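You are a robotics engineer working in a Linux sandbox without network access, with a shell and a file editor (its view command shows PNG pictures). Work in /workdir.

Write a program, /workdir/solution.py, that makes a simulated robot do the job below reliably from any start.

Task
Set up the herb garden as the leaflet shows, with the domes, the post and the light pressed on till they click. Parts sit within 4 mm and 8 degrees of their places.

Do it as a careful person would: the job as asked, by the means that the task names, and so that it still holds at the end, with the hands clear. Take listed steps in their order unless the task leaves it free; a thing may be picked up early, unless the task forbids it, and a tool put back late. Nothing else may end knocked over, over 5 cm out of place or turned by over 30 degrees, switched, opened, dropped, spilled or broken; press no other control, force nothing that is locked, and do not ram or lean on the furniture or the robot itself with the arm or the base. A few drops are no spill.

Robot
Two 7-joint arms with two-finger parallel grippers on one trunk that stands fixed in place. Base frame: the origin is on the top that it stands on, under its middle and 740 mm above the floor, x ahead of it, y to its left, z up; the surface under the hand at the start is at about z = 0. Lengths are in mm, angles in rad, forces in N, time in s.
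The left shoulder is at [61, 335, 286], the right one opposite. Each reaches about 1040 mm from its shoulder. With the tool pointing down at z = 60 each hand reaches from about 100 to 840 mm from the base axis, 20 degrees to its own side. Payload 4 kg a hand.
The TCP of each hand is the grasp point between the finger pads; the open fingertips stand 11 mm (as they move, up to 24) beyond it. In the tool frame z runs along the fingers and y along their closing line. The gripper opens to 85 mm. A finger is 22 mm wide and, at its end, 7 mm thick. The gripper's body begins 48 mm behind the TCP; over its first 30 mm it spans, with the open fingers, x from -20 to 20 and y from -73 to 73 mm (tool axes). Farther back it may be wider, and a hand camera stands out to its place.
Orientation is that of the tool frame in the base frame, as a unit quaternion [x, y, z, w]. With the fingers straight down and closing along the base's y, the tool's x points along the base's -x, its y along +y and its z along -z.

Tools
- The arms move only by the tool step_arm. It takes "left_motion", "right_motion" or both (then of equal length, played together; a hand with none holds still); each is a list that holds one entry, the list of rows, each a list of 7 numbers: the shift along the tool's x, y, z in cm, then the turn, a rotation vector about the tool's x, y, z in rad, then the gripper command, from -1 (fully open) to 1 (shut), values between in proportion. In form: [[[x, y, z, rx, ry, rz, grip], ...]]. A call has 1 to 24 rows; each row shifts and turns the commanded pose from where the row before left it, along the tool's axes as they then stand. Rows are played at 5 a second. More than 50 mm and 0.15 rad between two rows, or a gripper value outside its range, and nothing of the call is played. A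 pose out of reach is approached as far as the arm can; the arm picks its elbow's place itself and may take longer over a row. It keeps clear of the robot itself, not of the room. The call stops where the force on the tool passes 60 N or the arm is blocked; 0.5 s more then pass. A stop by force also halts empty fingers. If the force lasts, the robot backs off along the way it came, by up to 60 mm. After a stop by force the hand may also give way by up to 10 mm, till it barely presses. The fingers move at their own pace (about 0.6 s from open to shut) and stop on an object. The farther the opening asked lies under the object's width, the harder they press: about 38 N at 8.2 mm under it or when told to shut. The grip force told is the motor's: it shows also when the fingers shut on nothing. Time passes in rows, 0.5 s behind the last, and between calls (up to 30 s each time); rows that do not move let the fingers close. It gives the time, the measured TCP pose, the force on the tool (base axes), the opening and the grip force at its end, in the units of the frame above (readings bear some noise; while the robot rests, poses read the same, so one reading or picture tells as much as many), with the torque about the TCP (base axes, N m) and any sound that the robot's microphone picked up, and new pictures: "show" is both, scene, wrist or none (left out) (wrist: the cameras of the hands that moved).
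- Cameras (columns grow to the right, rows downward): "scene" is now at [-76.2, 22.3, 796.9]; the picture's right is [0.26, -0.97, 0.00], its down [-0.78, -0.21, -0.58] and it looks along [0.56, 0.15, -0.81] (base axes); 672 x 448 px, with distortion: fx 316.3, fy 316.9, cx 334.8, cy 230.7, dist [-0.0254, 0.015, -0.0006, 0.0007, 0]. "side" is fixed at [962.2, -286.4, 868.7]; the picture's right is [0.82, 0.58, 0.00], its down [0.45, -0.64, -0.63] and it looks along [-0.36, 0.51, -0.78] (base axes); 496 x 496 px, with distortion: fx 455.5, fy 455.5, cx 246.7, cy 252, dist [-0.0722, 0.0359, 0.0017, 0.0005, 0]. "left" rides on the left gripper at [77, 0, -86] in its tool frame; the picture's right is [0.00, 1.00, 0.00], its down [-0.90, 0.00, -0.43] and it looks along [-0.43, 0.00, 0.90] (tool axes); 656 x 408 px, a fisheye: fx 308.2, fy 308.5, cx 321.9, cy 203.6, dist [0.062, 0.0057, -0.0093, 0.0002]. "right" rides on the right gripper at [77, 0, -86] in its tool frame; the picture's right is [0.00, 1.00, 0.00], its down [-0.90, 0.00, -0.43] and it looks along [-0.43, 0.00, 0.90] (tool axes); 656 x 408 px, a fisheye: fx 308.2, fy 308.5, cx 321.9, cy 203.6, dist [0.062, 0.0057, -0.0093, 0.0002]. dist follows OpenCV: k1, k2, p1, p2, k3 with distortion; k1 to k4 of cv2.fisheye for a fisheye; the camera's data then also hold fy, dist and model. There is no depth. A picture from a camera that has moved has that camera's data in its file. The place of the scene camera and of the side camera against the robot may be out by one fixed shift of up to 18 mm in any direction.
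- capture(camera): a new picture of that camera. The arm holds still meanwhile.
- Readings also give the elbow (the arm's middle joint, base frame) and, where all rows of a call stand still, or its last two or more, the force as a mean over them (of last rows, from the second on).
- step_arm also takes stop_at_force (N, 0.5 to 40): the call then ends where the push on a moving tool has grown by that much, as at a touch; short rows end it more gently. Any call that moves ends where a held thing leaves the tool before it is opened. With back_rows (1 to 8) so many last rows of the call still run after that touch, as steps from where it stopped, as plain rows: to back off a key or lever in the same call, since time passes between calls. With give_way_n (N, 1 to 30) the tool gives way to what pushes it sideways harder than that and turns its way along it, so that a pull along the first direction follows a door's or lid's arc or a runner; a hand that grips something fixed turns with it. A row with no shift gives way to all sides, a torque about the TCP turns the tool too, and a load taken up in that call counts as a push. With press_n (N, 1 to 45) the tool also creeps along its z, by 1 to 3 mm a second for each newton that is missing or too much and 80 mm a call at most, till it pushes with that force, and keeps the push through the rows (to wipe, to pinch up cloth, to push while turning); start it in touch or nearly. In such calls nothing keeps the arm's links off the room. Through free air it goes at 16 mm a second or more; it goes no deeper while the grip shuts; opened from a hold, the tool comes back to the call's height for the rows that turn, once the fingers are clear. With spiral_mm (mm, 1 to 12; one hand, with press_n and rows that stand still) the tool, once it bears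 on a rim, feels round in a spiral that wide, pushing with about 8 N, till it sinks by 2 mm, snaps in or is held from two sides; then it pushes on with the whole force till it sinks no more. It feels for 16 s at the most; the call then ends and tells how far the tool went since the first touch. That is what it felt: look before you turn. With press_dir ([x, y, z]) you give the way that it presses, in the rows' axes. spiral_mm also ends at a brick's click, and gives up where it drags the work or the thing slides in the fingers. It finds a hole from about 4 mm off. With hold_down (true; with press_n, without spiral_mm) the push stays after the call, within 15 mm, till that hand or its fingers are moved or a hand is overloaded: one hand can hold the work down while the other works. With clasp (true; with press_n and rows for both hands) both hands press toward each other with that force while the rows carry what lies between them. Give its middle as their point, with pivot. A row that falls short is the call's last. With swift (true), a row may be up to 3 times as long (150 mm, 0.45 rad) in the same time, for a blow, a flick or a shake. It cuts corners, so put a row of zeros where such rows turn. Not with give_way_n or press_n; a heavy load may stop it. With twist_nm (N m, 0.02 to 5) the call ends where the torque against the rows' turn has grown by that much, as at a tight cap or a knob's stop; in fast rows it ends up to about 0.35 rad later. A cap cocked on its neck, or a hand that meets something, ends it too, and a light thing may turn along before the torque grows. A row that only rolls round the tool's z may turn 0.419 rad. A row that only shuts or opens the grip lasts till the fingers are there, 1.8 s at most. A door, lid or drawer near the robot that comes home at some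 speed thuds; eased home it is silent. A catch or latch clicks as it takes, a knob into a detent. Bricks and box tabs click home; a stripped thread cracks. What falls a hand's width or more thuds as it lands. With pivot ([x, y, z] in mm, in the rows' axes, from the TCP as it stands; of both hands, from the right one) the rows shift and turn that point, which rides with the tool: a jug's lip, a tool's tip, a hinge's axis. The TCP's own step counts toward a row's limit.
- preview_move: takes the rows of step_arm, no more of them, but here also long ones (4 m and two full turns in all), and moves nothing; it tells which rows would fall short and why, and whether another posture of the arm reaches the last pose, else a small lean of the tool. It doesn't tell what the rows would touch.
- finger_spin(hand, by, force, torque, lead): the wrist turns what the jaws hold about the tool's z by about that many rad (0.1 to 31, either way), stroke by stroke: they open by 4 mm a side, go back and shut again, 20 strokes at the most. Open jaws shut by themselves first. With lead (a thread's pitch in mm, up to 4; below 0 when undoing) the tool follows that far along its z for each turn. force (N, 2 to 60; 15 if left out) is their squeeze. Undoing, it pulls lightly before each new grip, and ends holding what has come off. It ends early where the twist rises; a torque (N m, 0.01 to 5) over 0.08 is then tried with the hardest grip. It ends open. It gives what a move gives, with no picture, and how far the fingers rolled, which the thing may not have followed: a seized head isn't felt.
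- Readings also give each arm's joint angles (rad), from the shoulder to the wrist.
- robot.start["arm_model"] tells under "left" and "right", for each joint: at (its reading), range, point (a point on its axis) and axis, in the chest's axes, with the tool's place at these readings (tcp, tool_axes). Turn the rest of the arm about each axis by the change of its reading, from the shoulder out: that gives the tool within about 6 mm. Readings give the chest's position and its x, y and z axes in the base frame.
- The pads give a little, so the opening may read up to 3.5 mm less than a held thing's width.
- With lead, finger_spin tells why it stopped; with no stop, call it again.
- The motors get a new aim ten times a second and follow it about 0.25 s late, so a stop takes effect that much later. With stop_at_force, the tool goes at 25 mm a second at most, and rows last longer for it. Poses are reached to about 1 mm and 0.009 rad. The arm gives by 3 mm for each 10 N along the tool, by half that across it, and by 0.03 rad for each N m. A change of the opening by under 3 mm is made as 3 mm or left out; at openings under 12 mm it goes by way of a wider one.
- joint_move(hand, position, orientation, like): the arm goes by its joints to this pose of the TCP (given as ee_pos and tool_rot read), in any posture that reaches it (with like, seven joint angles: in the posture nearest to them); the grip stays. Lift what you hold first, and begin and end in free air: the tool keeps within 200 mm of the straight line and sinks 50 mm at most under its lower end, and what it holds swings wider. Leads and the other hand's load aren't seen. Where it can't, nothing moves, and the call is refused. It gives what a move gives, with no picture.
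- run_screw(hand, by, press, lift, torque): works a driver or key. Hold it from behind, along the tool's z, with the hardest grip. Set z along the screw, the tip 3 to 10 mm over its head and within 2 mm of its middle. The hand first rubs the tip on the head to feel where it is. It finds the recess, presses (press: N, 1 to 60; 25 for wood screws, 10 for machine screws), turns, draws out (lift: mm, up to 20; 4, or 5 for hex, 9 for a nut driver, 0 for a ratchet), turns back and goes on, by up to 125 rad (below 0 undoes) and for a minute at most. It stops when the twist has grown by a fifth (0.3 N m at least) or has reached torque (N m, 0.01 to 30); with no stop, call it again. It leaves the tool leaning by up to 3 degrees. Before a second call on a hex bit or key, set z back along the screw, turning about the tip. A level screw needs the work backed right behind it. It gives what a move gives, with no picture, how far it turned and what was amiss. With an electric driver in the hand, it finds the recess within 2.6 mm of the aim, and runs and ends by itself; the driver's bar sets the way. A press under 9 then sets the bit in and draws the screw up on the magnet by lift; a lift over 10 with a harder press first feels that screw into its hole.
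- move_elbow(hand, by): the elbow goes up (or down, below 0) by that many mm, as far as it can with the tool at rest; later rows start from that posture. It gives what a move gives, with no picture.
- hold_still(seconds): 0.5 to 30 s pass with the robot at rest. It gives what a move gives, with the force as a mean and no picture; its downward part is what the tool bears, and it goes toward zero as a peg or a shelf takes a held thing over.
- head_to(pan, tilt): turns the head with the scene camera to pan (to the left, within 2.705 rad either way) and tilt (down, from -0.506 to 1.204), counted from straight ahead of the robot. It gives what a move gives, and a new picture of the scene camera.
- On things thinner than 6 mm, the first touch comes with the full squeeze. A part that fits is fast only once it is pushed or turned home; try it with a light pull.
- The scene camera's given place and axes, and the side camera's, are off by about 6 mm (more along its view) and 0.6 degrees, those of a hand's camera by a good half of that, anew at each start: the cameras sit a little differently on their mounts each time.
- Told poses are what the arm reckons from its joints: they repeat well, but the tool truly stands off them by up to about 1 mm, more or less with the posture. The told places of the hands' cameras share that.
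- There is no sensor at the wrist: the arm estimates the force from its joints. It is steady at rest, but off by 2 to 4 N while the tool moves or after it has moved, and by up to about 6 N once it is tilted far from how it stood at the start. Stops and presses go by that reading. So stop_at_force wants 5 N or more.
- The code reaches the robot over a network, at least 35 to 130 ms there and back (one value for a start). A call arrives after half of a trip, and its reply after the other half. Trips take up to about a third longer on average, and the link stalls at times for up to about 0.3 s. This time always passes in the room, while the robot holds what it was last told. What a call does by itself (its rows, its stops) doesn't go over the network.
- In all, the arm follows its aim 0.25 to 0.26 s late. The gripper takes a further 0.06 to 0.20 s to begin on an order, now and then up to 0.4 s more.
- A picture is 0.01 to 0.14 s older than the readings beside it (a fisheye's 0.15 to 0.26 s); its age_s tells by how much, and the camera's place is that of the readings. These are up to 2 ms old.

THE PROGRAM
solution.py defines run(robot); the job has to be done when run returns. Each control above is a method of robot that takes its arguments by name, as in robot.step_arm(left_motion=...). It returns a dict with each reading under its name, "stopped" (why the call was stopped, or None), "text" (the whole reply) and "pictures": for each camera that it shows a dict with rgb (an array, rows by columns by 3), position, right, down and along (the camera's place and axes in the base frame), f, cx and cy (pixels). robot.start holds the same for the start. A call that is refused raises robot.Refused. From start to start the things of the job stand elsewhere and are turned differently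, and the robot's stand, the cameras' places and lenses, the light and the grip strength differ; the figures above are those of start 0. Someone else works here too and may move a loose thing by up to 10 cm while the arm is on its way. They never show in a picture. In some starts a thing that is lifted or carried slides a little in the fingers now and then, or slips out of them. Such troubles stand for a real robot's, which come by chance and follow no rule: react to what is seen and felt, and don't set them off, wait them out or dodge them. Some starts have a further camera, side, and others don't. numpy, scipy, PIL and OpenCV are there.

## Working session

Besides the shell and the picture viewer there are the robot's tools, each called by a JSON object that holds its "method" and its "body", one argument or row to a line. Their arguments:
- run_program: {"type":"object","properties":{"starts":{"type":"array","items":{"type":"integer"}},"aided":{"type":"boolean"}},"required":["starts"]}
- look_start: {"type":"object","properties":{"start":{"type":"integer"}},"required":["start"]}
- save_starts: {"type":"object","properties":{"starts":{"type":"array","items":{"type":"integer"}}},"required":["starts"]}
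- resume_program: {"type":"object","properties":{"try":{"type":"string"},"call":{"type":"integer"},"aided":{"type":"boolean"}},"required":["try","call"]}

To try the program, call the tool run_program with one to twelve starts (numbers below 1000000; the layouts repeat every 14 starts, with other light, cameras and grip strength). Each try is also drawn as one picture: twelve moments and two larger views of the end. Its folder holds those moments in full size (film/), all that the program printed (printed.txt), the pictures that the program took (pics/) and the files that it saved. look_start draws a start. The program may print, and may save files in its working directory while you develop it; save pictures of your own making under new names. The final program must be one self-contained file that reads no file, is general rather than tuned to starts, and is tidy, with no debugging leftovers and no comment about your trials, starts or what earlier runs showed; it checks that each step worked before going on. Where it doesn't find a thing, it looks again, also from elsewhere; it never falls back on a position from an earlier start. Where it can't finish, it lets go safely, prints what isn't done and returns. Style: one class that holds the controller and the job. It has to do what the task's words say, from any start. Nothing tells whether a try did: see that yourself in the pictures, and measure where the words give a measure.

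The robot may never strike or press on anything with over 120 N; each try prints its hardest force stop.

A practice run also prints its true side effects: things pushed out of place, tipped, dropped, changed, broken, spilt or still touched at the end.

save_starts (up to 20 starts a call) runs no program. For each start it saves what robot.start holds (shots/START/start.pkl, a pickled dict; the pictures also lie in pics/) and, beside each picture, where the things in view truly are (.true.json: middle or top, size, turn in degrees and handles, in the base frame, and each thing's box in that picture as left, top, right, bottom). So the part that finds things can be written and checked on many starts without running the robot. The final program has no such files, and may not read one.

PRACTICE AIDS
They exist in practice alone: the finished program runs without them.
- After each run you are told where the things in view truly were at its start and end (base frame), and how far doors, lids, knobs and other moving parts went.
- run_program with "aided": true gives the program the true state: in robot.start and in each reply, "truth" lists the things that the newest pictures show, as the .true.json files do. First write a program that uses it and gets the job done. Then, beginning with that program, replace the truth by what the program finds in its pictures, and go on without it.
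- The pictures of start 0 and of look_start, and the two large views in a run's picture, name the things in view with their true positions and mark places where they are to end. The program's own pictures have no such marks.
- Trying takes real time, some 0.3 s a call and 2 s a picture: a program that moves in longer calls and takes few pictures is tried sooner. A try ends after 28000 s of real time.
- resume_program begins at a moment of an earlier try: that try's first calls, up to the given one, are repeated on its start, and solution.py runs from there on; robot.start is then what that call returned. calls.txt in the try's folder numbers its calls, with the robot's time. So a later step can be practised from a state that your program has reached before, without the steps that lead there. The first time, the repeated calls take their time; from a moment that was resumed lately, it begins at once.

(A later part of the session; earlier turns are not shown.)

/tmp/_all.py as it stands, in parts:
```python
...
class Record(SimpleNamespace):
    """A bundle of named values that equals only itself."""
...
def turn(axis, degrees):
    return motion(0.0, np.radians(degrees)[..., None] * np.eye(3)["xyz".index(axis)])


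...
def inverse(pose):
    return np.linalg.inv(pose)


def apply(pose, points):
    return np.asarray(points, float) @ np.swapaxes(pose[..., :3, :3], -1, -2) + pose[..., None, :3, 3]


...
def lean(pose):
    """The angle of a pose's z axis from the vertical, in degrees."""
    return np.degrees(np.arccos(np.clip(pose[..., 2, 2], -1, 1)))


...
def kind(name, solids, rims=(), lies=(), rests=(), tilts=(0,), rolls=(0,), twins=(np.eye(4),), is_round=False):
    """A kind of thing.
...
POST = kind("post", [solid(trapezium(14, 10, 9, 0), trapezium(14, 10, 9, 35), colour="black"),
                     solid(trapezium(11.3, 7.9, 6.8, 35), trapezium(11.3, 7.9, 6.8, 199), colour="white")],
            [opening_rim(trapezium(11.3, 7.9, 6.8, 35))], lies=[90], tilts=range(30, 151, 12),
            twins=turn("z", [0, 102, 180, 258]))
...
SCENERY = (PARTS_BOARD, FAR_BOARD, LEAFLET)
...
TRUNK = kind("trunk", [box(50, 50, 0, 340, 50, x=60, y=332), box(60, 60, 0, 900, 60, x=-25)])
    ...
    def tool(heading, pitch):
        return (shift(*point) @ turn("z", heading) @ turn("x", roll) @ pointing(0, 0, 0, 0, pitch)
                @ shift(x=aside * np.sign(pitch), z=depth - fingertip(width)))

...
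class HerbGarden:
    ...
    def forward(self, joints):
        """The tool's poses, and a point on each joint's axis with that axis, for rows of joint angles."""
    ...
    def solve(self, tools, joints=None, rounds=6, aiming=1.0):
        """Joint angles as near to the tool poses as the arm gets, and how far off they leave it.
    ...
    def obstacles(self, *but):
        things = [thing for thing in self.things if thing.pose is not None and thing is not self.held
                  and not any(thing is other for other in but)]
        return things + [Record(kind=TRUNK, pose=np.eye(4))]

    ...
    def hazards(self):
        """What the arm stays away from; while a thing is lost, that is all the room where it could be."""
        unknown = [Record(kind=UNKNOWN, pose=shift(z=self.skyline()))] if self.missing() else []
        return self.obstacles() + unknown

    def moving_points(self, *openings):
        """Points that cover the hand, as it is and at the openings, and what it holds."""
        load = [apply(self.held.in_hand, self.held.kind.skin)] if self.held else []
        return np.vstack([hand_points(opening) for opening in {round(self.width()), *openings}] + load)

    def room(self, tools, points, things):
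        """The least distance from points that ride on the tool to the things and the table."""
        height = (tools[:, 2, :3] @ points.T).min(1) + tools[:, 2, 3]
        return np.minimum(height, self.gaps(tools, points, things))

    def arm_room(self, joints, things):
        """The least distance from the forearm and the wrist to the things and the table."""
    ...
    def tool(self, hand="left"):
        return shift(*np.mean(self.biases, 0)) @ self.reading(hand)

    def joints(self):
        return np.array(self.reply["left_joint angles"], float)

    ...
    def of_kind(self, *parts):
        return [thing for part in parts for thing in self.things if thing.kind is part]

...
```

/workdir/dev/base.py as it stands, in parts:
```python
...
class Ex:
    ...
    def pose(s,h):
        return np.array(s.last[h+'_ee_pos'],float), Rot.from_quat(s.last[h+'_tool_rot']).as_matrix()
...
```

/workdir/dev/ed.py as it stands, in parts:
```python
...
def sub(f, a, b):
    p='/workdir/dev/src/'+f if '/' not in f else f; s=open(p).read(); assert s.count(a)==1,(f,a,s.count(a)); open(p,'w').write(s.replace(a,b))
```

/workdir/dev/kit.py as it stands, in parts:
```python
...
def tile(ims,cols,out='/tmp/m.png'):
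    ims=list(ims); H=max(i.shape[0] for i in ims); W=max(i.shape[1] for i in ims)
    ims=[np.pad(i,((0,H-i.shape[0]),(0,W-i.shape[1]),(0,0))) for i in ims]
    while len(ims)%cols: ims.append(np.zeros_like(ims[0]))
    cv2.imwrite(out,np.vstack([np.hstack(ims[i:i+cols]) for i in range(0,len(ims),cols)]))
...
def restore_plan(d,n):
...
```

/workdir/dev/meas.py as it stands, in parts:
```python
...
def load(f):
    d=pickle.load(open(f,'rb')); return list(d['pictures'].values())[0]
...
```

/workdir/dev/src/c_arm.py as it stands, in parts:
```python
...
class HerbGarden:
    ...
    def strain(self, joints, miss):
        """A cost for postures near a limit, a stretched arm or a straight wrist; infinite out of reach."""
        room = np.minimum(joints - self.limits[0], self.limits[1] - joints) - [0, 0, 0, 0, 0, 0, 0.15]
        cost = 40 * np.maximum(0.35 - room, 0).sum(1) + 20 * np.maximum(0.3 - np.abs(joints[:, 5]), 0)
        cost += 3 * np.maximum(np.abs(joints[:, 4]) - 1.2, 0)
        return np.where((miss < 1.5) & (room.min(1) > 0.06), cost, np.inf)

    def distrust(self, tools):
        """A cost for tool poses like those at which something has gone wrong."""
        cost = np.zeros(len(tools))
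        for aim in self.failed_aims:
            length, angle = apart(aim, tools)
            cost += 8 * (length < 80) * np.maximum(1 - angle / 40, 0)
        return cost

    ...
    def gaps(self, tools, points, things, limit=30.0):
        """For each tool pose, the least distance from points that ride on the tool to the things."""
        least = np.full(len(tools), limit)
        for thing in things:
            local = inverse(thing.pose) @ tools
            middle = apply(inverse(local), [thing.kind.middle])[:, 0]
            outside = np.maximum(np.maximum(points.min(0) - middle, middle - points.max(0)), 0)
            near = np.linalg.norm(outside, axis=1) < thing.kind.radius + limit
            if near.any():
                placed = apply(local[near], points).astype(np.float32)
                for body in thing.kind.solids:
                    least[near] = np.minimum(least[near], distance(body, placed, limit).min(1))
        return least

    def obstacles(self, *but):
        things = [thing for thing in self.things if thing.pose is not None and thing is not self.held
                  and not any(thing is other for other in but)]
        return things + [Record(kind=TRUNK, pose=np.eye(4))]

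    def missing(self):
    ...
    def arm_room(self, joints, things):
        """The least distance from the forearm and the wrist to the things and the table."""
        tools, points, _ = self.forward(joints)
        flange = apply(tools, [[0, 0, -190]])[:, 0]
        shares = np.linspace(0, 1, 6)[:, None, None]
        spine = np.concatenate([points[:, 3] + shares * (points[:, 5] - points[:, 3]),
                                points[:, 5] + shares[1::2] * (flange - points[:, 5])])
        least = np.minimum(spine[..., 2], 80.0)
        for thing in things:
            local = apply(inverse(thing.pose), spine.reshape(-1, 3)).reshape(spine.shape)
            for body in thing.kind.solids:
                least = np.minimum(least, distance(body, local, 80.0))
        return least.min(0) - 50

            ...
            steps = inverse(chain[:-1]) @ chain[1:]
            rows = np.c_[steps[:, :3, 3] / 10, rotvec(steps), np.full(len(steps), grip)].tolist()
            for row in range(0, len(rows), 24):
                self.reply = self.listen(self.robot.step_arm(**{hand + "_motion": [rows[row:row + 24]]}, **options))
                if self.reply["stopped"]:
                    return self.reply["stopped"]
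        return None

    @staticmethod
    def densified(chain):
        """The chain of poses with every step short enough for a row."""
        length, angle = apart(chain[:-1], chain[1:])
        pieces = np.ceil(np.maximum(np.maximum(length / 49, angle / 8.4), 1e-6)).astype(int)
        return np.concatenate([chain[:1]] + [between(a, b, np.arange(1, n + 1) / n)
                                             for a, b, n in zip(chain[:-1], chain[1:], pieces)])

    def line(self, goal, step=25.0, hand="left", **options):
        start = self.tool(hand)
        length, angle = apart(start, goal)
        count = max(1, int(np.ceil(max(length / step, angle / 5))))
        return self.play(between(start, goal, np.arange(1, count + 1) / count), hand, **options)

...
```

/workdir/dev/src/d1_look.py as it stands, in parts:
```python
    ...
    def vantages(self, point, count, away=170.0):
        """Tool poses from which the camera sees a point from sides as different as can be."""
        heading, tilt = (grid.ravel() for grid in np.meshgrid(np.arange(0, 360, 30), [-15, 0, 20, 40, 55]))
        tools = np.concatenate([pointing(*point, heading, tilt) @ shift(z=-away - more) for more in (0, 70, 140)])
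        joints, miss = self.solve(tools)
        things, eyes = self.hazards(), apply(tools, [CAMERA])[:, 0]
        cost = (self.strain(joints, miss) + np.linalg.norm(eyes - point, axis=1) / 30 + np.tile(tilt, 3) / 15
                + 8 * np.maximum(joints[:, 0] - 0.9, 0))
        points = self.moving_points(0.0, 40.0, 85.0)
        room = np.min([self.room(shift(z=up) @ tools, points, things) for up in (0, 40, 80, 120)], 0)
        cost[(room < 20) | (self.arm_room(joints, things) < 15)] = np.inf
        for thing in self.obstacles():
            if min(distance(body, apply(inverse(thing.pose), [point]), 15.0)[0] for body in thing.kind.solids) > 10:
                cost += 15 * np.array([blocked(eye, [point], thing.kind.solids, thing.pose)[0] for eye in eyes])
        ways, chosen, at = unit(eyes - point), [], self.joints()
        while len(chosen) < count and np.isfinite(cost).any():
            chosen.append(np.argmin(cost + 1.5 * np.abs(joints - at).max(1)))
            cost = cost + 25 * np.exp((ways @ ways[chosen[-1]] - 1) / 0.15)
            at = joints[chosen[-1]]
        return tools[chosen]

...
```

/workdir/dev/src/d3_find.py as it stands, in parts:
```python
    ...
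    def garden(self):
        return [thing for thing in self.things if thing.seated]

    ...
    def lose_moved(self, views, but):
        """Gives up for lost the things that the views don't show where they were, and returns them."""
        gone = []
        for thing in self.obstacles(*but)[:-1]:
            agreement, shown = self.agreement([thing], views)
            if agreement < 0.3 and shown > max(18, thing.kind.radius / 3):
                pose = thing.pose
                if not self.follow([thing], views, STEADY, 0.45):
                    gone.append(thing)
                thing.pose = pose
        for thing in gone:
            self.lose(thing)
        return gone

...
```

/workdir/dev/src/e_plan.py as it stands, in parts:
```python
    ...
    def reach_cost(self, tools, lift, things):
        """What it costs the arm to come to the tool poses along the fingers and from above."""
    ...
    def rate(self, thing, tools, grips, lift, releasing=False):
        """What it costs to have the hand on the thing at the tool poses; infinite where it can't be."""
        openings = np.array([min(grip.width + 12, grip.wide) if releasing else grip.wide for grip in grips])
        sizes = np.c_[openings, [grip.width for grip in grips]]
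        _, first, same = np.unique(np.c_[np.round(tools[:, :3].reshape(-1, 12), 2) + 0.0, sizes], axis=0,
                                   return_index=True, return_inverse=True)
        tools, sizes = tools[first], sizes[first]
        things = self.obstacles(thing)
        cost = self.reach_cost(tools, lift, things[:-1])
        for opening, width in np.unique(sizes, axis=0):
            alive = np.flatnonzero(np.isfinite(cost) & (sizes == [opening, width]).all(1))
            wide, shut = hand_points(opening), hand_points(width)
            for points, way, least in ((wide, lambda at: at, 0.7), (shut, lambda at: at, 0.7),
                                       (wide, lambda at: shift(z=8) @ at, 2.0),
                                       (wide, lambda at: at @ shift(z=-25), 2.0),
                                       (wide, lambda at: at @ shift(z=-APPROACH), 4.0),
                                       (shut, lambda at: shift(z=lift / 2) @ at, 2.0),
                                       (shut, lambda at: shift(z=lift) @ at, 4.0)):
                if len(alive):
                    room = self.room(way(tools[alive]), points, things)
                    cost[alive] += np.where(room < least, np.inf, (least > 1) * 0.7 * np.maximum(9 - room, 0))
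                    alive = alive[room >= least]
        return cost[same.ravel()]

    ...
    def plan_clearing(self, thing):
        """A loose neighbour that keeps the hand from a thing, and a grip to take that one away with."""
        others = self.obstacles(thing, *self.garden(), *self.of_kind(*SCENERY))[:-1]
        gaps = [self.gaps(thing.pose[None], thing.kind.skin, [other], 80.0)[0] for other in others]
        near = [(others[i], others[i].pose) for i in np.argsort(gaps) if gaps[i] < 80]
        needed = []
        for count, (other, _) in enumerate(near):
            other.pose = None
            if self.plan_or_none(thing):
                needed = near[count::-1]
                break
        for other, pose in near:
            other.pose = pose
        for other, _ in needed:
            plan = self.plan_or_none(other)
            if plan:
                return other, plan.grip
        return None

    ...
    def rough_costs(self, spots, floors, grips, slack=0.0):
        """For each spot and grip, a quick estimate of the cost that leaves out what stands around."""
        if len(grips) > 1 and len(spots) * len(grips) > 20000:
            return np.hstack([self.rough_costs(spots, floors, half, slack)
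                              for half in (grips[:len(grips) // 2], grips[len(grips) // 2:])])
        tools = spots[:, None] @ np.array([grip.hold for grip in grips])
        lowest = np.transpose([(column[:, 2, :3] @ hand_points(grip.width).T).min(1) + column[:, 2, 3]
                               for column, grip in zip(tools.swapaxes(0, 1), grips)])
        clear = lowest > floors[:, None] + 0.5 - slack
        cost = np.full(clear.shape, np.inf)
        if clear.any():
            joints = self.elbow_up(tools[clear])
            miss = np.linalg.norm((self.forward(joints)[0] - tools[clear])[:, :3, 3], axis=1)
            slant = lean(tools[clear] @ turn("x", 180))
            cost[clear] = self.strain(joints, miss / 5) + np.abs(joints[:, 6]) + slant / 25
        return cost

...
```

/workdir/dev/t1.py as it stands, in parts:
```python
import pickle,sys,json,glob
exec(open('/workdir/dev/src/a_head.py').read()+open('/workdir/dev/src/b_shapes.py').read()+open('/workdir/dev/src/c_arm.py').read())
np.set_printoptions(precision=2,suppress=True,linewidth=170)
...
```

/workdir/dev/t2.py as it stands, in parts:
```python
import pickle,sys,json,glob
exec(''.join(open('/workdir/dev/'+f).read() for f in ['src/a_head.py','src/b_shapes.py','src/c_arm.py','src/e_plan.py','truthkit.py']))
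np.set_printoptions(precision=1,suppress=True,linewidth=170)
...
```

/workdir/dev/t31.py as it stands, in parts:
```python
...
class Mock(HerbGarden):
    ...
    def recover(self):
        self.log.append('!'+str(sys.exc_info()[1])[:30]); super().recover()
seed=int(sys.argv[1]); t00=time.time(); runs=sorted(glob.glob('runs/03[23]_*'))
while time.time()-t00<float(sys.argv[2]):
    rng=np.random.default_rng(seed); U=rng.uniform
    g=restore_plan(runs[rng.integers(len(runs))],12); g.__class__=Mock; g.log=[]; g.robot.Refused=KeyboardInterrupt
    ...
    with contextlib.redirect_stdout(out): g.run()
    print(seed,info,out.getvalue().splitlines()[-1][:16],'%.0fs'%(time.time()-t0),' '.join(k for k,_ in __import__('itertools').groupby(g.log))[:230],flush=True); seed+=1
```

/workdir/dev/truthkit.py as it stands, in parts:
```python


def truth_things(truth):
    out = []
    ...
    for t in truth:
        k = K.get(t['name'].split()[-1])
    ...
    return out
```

```bash
cd /workdir; python - <<'EOF'
s=open('dev/t31.py').read()
s=s.replace('''        self.log.append('!'+str(sys.exc_info()[1])[:30]); super().recover()''','''        self.log.append('!'+str(sys.exc_info()[1])[:30])
        st=dict(things=[dict(name=t.kind.name,pose=t.pose,last=t.last,in_hand=t.in_hand,seated=t.seated,clicked=t.clicked,fell=t.fell) for t in self.things],held=self.things.index(self.held) if self.held else None,mount=self.mount,gain=self.gain,table=self.table,reply=self.reply,seats=[self.things.index(s.thing) if s.thing else None for s in self.seats],grip=self.grip and vars(self.grip),opening=self.opening,bias=np.mean(self.biases,0),aim=self.aim)
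        os.makedirs('/tmp/mock',exist_ok=True); pickle.dump(st,open('/tmp/mock/plan%03d.pkl'%(seed*10+min(9,len(self.failed_aims))),'wb'))
        super().recover()''')
s=s.replace('''seed=int(sys.argv[1]);''','''seeds=iter(eval(sys.argv[1]));''').replace('''while time.time()-t00<float(sys.argv[2]):
''','''for seed in seeds:
    if time.time()-t00>float(sys.argv[2]): break
''').replace('; seed+=1','')
open('dev/t31.py','w').write(s)
EOF
mkdir -p /tmp/mock; cp runs/032_start73/start.pkl /tmp/mock/; (python dev/t31.py [9,2] 450 1060) & (python dev/t31.py [100,6] 450 1060); wait; ls /tmp/mock
cat > /tmp/a.py <<'EOF'
exec(open('/workdir/dev/kit.py').read())
np.set_printoptions(precision=2)
for n in (90,91,93,1000,1001,60,61,20):
    g=restore_plan('/tmp/mock',n); aim=pickle.load(open('/tmp/mock/plan%03d.pkl'%n,'rb'))['aim']; post=g.of_kind(POST)[0]
    j,m=g.solve(aim[None]); T=g.tool()
    print(n,'post',post.pose[:3,3],'tool',T[:3,3],'lean %.0f'%(180-lean(T)),g.joints(),'\n   aim',aim[:3,3],'lean %.0f'%(180-lean(aim)),j[0],m, g.room(np.array([T,aim]),g.moving_points(40),g.hazards()),g.arm_room(np.array([g.joints(),j[0]]),g.hazards()))
EOF
python /tmp/a.py
```

```text
100 tank [612. 212.]  -70 light [1024.  122.] -146 The herb garden  60s D L~ B P D P~ P !no clear way for the arm P !no clear way for the arm P !no clear way for the arm P !no clear way for the arm P L short
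9 tank [588. 242.]  -65 light [962. 163.]   10 The herb garden  61s D L~ B P D P~ P !no clear way for the arm P !no clear way for the arm P !no clear way for the arm P !no clear way for the arm P !no clear way for the arm P !no clear way for the arm P !no clear way for the arm P L short
2 tank [577. 224.]   68 light [950. 150.]  144 The herb garden  54s D L~ B P !a pose is out of reach P D P~ P L
6 tank [567. 227.]  -28 light [1003.  130.]  142 The herb garden  56s D L~ B P D P~ P !no clear way for the arm P !no clear way for the arm P L
plan020.pkl
plan060.pkl
plan061.pkl
plan090.pkl
plan091.pkl
plan092.pkl
plan093.pkl
plan094.pkl
plan095.pkl
plan096.pkl
plan1000.pkl
plan1001.pkl
plan1002.pkl
plan1003.pkl
start.pkl
90 post [489.67 130.66   0.  ] tool [445.31  81.88 161.4 ] lean 70 [ 1.85  1.37  1.29  1.69 -0.05  0.98 -1.7 ] 
   aim [489.67 130.66 254.06] lean 0 [ 0.43  0.43  0.    1.47 -0.    1.23  0.31] [0.] [27.36 30.  ] [-37.56  30.  ]
91 post [489.67 130.66   0.  ] tool [445.31  81.88 191.4 ] lean 70 [ 1.85  1.32  1.33  1.69 -0.02  1.   -1.67] 
   aim [506.38 115.46 250.08] lean 20 [0.5  0.75 0.   0.99 0.08 1.74 0.24] [0.] [30. 30.] [-42.19  30.  ]
93 post [489.67 130.66   0.  ] tool [445.31  81.88 251.4 ] lean 70 [ 1.87  1.22  1.4   1.68  0.05  1.06 -1.6 ] 
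   aim [489.67 130.66 254.06] lean 0 [ 0.43  0.43  0.    1.47 -0.    1.23  0.31] [0.] [30. 30.] [-52.97  30.  ]
1000 post [474.58  93.5    0.  ] tool [426.57  48.31 136.4 ] lean 70 [ 1.81  1.23  0.98  1.66  0.28  1.   -2.05] 
   aim [474.58  93.5  254.06] lean 0 [ 0.52  0.44  0.    1.46 -0.    1.24  0.3 ] [0.] [20.41 30.  ] [-50.96  30.  ]
1001 post [474.58  93.5    0.  ] tool [406.04  28.99 176.66] lean 70 [ 1.86  1.16  1.01  1.62  0.29  1.11 -2.01] 
   aim [490.06  77.04 250.08] lean 20 [0.58 0.76 0.   0.96 0.08 1.75 0.24] [0.] [21.48 30.  ] [-62.29  30.  ]
60 post [653.39  43.42   0.  ] tool [588.01  34.88 116.4 ] lean 70 [ 1.7   1.45  1.27  2.    0.16 -0.15 -1.7 ] 
   aim [653.39  43.42 254.06] lean 0 [ 0.45  0.97 -0.    0.47  0.    1.7  -2.15] [0.] [15.28 30.  ] [-14.67  30.  ]
61 post [653.39  43.42   0.  ] tool [560.06  31.23 175.98] lean 70 [ 1.78  1.3   1.32  2.06  0.23 -0.09 -1.64] 
   aim [653.39  43.42 254.06] lean 0 [ 0.45  0.97 -0.    0.47  0.    1.7  -2.15] [0.] [30. 30.] [-39.7  30. ]
20 post [158.07 301.79  22.32] tool [442.44 283.19  77.22] lean 2 [ 0.5   0.59  0.55  2.   -0.46  0.72  0.26] 
   aim [609.84 308.59 168.09] lean 80 [-0.42  0.93  0.08  2.19 -2.02  1.45  3.02] [19.83] [30. 21.] [30. 30.]
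```

```bash
cd /workdir; cat > /tmp/a.py <<'EOF'
exec(open('/workdir/dev/kit.py').read())
np.set_printoptions(precision=2)
R=[]
for d in sorted(glob.glob('runs/03[1234]_*')):
    for f in sorted(glob.glob(d+'/plan*')):
        n=int(f[-7:-4]); g=restore_plan(d,n); J=g.joints(); T=g.tool(); j,m=g.solve(T[None]); things=g.obstacles()[:-1]
        if any(t.pose is None for t in things): continue
        a=g.arm_room(np.array([J,j[0]]),things); R.append([J[2],*a])
        if a[0]<12 or abs(J[2])>1.0: print(d[5:],n,T[:3,3].round(),'lean %.0f'%(180-lean(T)),J,j[0],a,np.round(g.reply['left_elbow']))
R=np.array(R); print(len(R),np.percentile(np.abs(R[:,0]),[50,90,99]))
EOF
python /tmp/a.py
```

```text
031_start63 12 [341. 249. 240.] lean 0 [ 1.54  0.08  1.37  2.07 -0.09  1.05 -1.7 ] [ 0.28  0.05  0.01  2.05 -0.    1.05 -1.84] [30. 30.] [ 72. 291. 705.]
031_start68 12 [341. 250. 240.] lean 0 [ 1.31  0.04  1.09  2.08 -0.04  1.05 -1.77] [ 0.28  0.05  0.01  2.05 -0.    1.05 -1.84] [30. 30.] [ 74. 311. 706.]
031_start71 12 [341. 250. 240.] lean 0 [ 1.47  0.05  1.27  2.08 -0.05  1.05 -1.74] [ 0.28  0.05  0.01  2.05 -0.    1.05 -1.84] [30. 30.] [ 72. 304. 706.]
031_start72 12 [341. 250. 240.] lean 0 [ 1.59  0.45  1.8   2.08 -0.47  1.21 -1.16] [ 0.28  0.04  0.01  2.05  0.    1.05 -1.84] [30. 30.] [ 69. 141. 662.]
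031_start72 21 [554. 267. 246.] lean 15 [ 0.88  0.62  1.34  1.71 -0.87  1.22 -1.96] [ 0.05  0.34  0.    1.68 -0.15  0.89 -2.59] [30. 30.] [228. 145. 625.]
032_start73 97 [567. 285. 309.] lean 0 [-0.43  0.71 -1.1   1.18  0.63  1.59 -0.58] [ 0.09  0.49  0.    1.21  0.01  1.44 -0.13] [30. 30.] [301. 451. 609.]
032_start74 12 [340. 251. 240.] lean 0 [ 1.53  0.07  1.36  2.07 -0.09  1.05 -1.7 ] [ 0.28  0.04  0.01  2.05 -0.    1.05 -1.83] [30. 30.] [ 72. 293. 705.]
032_start77 12 [341. 250. 240.] lean 0 [ 1.47  0.05  1.27  2.08 -0.05  1.05 -1.74] [ 0.28  0.05  0.01  2.05 -0.    1.05 -1.84] [30. 30.] [ 72. 304. 706.]
032_start78 12 [340. 250. 240.] lean 0 [ 1.61  0.41  1.77  2.08 -0.43  1.19 -1.22] [ 0.28  0.04  0.01  2.05 -0.    1.05 -1.84] [30. 30.] [ 66. 157. 670.]
032_start78 26 [784. 129.  74.] lean 41 [ 0.72  1.44  1.14  0.43 -0.43  1.37 -1.39] [ 0.54  1.36  0.    0.41  0.72  1.4  -1.65] [30. 30.] [381.  62. 333.]
032_start79 12 [341. 250. 240.] lean 0 [ 1.31  0.04  1.09  2.07 -0.04  1.05 -1.76] [ 0.28  0.04  0.01  2.05 -0.    1.05 -1.84] [30. 30.] [ 75. 310. 706.]
033_start83 12 [341. 250. 241.] lean 0 [ 1.28  0.03  1.05  2.08 -0.03  1.04 -1.79] [ 0.28  0.04  0.01  2.05 -0.    1.05 -1.84] [30. 30.] [ 73. 315. 706.]
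033_start84 12 [340. 249. 240.] lean 0 [ 1.38  0.05  1.18  2.07 -0.06  1.05 -1.75] [ 0.28  0.05  0.01  2.05 -0.    1.05 -1.84] [30. 30.] [ 74. 304. 706.]
033_start85 12 [340. 250. 240.] lean 0 [ 1.6   0.06  1.42  2.08 -0.07  1.05 -1.71] [ 0.28  0.04  0.01  2.05 -0.    1.05 -1.83] [30. 30.] [ 70. 297. 705.]
033_start86 12 [340. 250. 240.] lean 0 [ 1.6   0.46  1.81  2.08 -0.48  1.22 -1.16] [ 0.28  0.05  0.01  2.05 -0.    1.05 -1.84] [30. 30.] [ 68. 137. 660.]
033_start86 21 [555. 266. 246.] lean 15 [ 0.88  0.61  1.33  1.71 -0.87  1.2  -1.97] [ 0.05  0.35  0.    1.68 -0.16  0.88 -2.59] [30. 30.] [226. 147. 626.]
034_start87 87 [557. 101. 168.] lean 70 [-0.51  1.31 -1.    1.26 -0.22  1.21  1.92] [-0.08  1.05  0.    1.28 -1.04  1.6   2.42] [30. 30.] [409. 535. 401.]
034_start90 12 [341. 250. 240.] lean 0 [ 1.4   0.06  1.2   2.07 -0.07  1.05 -1.73] [ 0.28  0.05  0.01  2.05 -0.01  1.05 -1.84] [30. 30.] [ 75. 302. 706.]
034_start90 91 [664. 307. 140.] lean 70 [-0.79  1.45 -1.07  0.99 -0.11  1.3   1.83] [-0.43  1.2   0.    1.02 -1.08  1.63  2.3 ] [30. 30.] [349. 631. 343.]
034_start91 12 [340. 249. 240.] lean 0 [ 1.61  0.1   1.45  2.08 -0.12  1.06 -1.67] [ 0.29  0.04  0.01  2.05 -0.    1.05 -1.85] [30. 30.] [ 69. 280. 704.]
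034_start91 103 [515. 158. 143.] lean 70 [-0.7   1.48 -1.27  1.36  0.13  1.24  1.76] [-0.17  1.06  0.    1.39 -0.93  1.62  2.57] [30. 30.] [375. 606. 329.]
034_start93 12 [340. 250. 240.] lean 0 [ 1.42  0.06  1.23  2.07 -0.06  1.05 -1.74] [ 0.29  0.04  0.01  2.05  0.    1.05 -1.85] [30. 30.] [ 74. 301. 706.]
034_start93 86 [465. 191. 168.] lean 70 [-0.88  1.24 -1.04  1.7  -0.21  1.02  1.99] [-0.3   0.9   0.    1.72 -0.97  1.5   2.69] [30. 30.] [306. 640. 429.]
408 [0.25 0.86 1.42]
```

```bash
cd /workdir; cat > /tmp/a.py <<'EOF'
exec(open('/workdir/dev/kit.py').read())
np.set_printoptions(precision=2)
R=[]
for d in sorted(glob.glob('runs/03[1234]_*')):
    g=restore_plan(d,12)
    for f in sorted(glob.glob(d+'/v*.pkl'))[12:]:
        st=pickle.load(open(f,'rb'))['state']; J=np.array(st['reply']['left_joint angles'])
        things=[Record(kind=t.kind,pose=u['pose']) for i,(t,u) in enumerate(zip(g.things,st['things'])) if u['pose'] is not None and i!=st['held']]
        T,P,_=g.forward(J[None]); j,m=g.solve(T); a=g.arm_room(np.array([J,j[0]]),things); b=g.arm_room(J[None],[Record(kind=TRUNK,pose=np.eye(4))])[0]
        low=g.forward(j)[1][0,3,2]-P[0,3,2]; R.append([low,*a,b,m[0]])
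        if a[0]<12 or b<15: print(d[5:],f[-7:-4],T[0,:3,3].round(),'lean %.0f'%(180-lean(T[0])),J,a,'trunk %.0f'%b,np.round(st['reply']['left_elbow']))
R=np.array(R); print(len(R),np.percentile(R[:,0],[50,90,99,100]),(R[:,4]>3).sum())
g=restore_plan('runs/034_start94',83); print(g.joints(),g.tool()[:3,3],g.reply['left_elbow'])
EOF
python /tmp/a.py; ls runs/034_start94/plan*
```

```text
031_start63 073 [136.  45.  84.] lean 14 [ 1.42  0.48 -0.09  2.16  0.34  0.71 -0.04] [30. 30.] trunk 2 [ 95. 137. 658.]
031_start63 074 [140.  52.  51.] lean 15 [ 1.44  0.56 -0.06  2.2   0.39  0.6  -0.09] [30. 30.] trunk 3 [ 94. 108. 642.]
031_start63 075 [144.  57.  74.] lean 15 [ 1.41  0.5  -0.08  2.2   0.38  0.67 -0.05] [30. 30.] trunk 6 [ 97. 133. 656.]
031_start70 078 [144.  91.  92.] lean 23 [ 1.28  0.52 -0.28  2.15  0.42  0.9  -0.34] [30. 30.] trunk 5 [126. 132. 651.]
031_start71 093 [487.  88. 209.] lean 55 [ 1.51  1.    1.03  1.45  0.13  1.23 -1.78] [30. 30.] trunk 9 [ 91. -27. 507.]
032_start77 073 [132.  44.  82.] lean 15 [ 1.21  0.53 -0.4   2.14  0.53  0.79 -0.26] [30. 30.] trunk -3 [140. 135. 650.]
033_start85 098 [485.  87. 178.] lean 55 [ 1.53  1.08  1.06  1.48  0.07  1.18 -1.78] [24.36 24.3 ] trunk 7 [ 84. -42. 481.]
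033_start85 099 [485.  87. 208.] lean 55 [ 1.54  1.03  1.08  1.46  0.09  1.22 -1.76] [30. 30.] trunk 1 [ 81. -33. 497.]
034_start94 080 [424.  60. 167.] lean 71 [ 1.59  1.1   0.72  1.49  0.46  1.34 -2.22] [30. 30.] trunk -14 [ 59. -47. 472.]
034_start94 081 [425.  60. 130.] lean 71 [ 1.58  1.17  0.7   1.49  0.43  1.29 -2.26] [30. 30.] trunk -5 [ 62. -59. 447.]
034_start94 082 [396.  17. 141.] lean 70 [ 1.62  1.17  0.69  1.36  0.39  1.44 -2.23] [30. 30.] trunk -16 [ 49. -59. 445.]
2584 [  1.77  15.26  78.47 173.9 ] 0
[ 1.64  1.13  0.7   1.28  0.4   1.55 -2.18] [379.47  -4.57 182.73] [39.9, -51.1, 463.1]
runs/034_start94/plan012.pkl
runs/034_start94/plan021.pkl
runs/034_start94/plan026.pkl
runs/034_start94/plan032.pkl
runs/034_start94/plan038.pkl
runs/034_start94/plan044.pkl
runs/034_start94/plan050.pkl
runs/034_start94/plan056.pkl
runs/034_start94/plan062.pkl
runs/034_start94/plan067.pkl
runs/034_start94/plan072.pkl
runs/034_start94/plan077.pkl
runs/034_start94/plan083.pkl
runs/034_start94/plan088.pkl
```

```bash
cd /workdir; cat > /tmp/e.py <<'EOF'
exec(open('/workdir/dev/ed.py').read())
sub('c_arm.py','''    def obstacles(self, *but):
        things = [thing for thing in self.things if thing.pose is not None and thing is not self.held
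                  and not any(thing is other for other in but)]
        return things + [Record(kind=TRUNK, pose=np.eye(4))]
''','''    def placed(self, *but):
        """The things whose places are known and that aren't in the hand."""
        return [thing for thing in self.things if thing.pose is not None and thing not in (self.held, *but)]

    def obstacles(self, *but):
        return self.placed(*but) + [Record(kind=TRUNK, pose=np.eye(4))]
''')
sub('c_arm.py','''        """The least distance from the forearm and the wrist to the things and the table."""
''','''        """The least distance from the forearm and wrist to the things and the table; they avoid the trunk unasked."""
''')
sub('c_arm.py','''        for thing in things:
            local = apply(inverse(thing.pose), spine.reshape(-1, 3)).reshape(spine.shape)
''','''        for thing in (thing for thing in things if thing.kind is not TRUNK):
            local = apply(inverse(thing.pose), spine.reshape(-1, 3)).reshape(spine.shape)
''')
sub('d3_find.py','self.obstacles(*but)[:-1]','self.placed(*but)')
sub('e_plan.py','self.reach_cost(tools, lift, things[:-1])','self.reach_cost(tools, lift, things)')
sub('e_plan.py','self.obstacles(thing, *self.garden(), *self.of_kind(*SCENERY))[:-1]','self.placed(thing, *self.garden(), *self.of_kind(*SCENERY))')
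sub('e_plan.py','''            slant = lean(tools[clear] @ turn("x", 180))
            cost[clear] = self.strain(joints, miss / 5) + np.abs(joints[:, 6]) + slant / 25
''','''            cost[clear] = (self.strain(joints, miss / 5) + self.crossing(joints) + np.abs(joints[:, 6])
                           + lean(tools[clear] @ turn("x", 180)) / 25)
''')
sub('d1_look.py','''        cost = (self.strain(joints, miss) + np.linalg.norm(eyes - point, axis=1) / 30 + np.tile(tilt, 3) / 15
                + 8 * np.maximum(joints[:, 0] - 0.9, 0))
''','''        cost = (self.strain(joints, miss) + self.crossing(joints) + np.linalg.norm(eyes - point, axis=1) / 30
                + np.tile(tilt, 3) / 15)
''')
sub('c_arm.py','''    def distrust(self''','''    @staticmethod
    def crossing(joints):
        """A cost for postures in which the upper arm crosses in front of the trunk."""
        return 8 * np.maximum(joints[:, 0] - 0.9, 0)

    def distrust(self''')
EOF
python /tmp/e.py; grep -n "\[:-1\]" dev/src/[c-f]*.py | cut -c1-150; (timeout 570 python dev/t31.py "[9,100,6,106]+list(range(12,50))" 480 1085 > /tmp/o1 2>&1) & (timeout 570 python dev/t31.py "range(109,150)" 480 1085 > /tmp/o2 2>&1); wait; cat /tmp/o1 /tmp/o2
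```

```text
dev/src/c_arm.py:225:            steps = inverse(chain[:-1]) @ chain[1:]
dev/src/c_arm.py:236:        length, angle = apart(chain[:-1], chain[1:])
dev/src/c_arm.py:239:                                             for a, b, n in zip(chain[:-1], chain[1:], pieces)])
dev/src/c_arm.py:307:        length, angle = apart(tools[:-1], tools[1:])
9 tank [588. 242.]  -65 light [962. 163.]   10 The herb garden  45s D L~ B P D P~ P L short
100 tank [612. 212.]  -70 light [1024.  122.] -146 The herb garden  39s D L~ B P D P~ P L short
6 tank [567. 227.]  -28 light [1003.  130.]  142 The herb garden  58s D L~ B P D P~ P L
106 tank [604. 179.]  -62 light [987. 213.]  -37 The herb garden  52s D L~ B P D P~ P L
12 tank [553. 177.]  102 light [1008.  171.]   29 The herb garden  51s D L~ B P D P~ P L
13 tank [590. 200.] -173 light [1080.  270.]  -46 The herb garden  57s D L~ B P D P~ P L
14 tank [581. 207.]  -72 light [993. 178.] -117 The herb garden  46s D L~ B P D P~ P L
15 tank [612. 228.] -100 light [944. 251.]   26 The herb garden  45s D L~ B P D P~ P L
16 tank [579. 157.] -154 light [954. 192.]   52 The herb garden  55s D L~ B P D P~ P L
17 tank [540. 192.]  -95 light [922. 212.]   26 The herb garden  55s D L~ B P D P~ P L
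109 tank [577. 173.]  156 light [1067.  208.] -125 Not done: light 85s D B P D P~ P nudge !no grip reaches the light nudge !no grip reaches the light nudge !no grip reaches the light nudge !no grip reaches the light nudge !no grip reaches the light short nudge !no grip reaches the light short nudge !
110 tank [543. 238.] -120 light [989. 182.]   23 The herb garden  62s D L~ B P D P~ P L
111 tank [552. 223.]  -96 light [1060.  197.]   20 The herb garden  53s D L~ B P D P~ P L
112 tank [525. 233.]  -69 light [968. 269.]  -78 The herb garden  49s D L~ B P D P~ P L
113 tank [592. 175.]   -1 light [1057.  163.]  -55 The herb garden  60s D L~ B P D P~ P L
114 tank [535. 156.] -113 light [966. 272.]  132 The herb garden  50s D L~ B P D P~ P L
115 tank [534. 172.] -116 light [1001.  229.] -126 The herb garden  50s D L~ B P D P~ P L
116 tank [610. 216.]  154 light [1062.   95.]   -4 The herb garden  51s D L~ B P D P~ short P L
117 tank [602. 185.]  -63 light [957. 177.]   37 The herb garden  50s D L~ B P D P~ P L
```

```bash
cd /workdir; ls; ls dev dev/src; wc -l dev/src/*.py; cat dev/mk.sh
```

```text
dev
pics
runs
shots
solution.py
start0
v
dev:
ba.py
ba2.py
base.py
dbg.py
dims.py
e1.py
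e2.py
e3.py
e4.py
e5.py
e6.py
ed.py
inj_room.py
kit.py
lg.sh
m1.py
m2.py
m3.py
meas.py
mk.sh
mont.py
mount0.npy
mount3.npy
mv.py
old_sift.py
show.py
src
src_v1
src_v2
src_v3
src_v4
src_v5
src_v6
t1.py
t10.py
t11.py
t12.py
t13.py
t14.py
t15.py
t16.py
t17.py
t18.py
t19.py
t2.py
t20.py
t21.py
t22.py
t23.py
t24.py
t25.py
t26.py
t27.py
t28.py
t29.py
t3.py
t30.py
t31.py
t4.py
t5.py
t6.py
t7.py
t8.py
t9.py
truthkit.py
x1.py
x2.py
x3.py
xbase.py
xtail.py

dev/src:
a_head.py
b2_lens.py
b3_colour.py
b_shapes.py
c_arm.py
d1_look.py
d2_fit.py
d3_find.py
e_plan.py
f_job.py
   201 dev/src/a_head.py
    54 dev/src/b2_lens.py
    45 dev/src/b3_colour.py
   177 dev/src/b_shapes.py
   332 dev/src/c_arm.py
    76 dev/src/d1_look.py
   108 dev/src/d2_fit.py
   375 dev/src/d3_find.py
   229 dev/src/e_plan.py
   421 dev/src/f_job.py
  2018 total
#!/bin/bash
cd /workdir; if [ "$1" = final ]; then cat dev/src/*.py > solution.py; else cat dev/src/*.py dev/dbg.py $@ > solution.py; fi; python -c "import solution"
```

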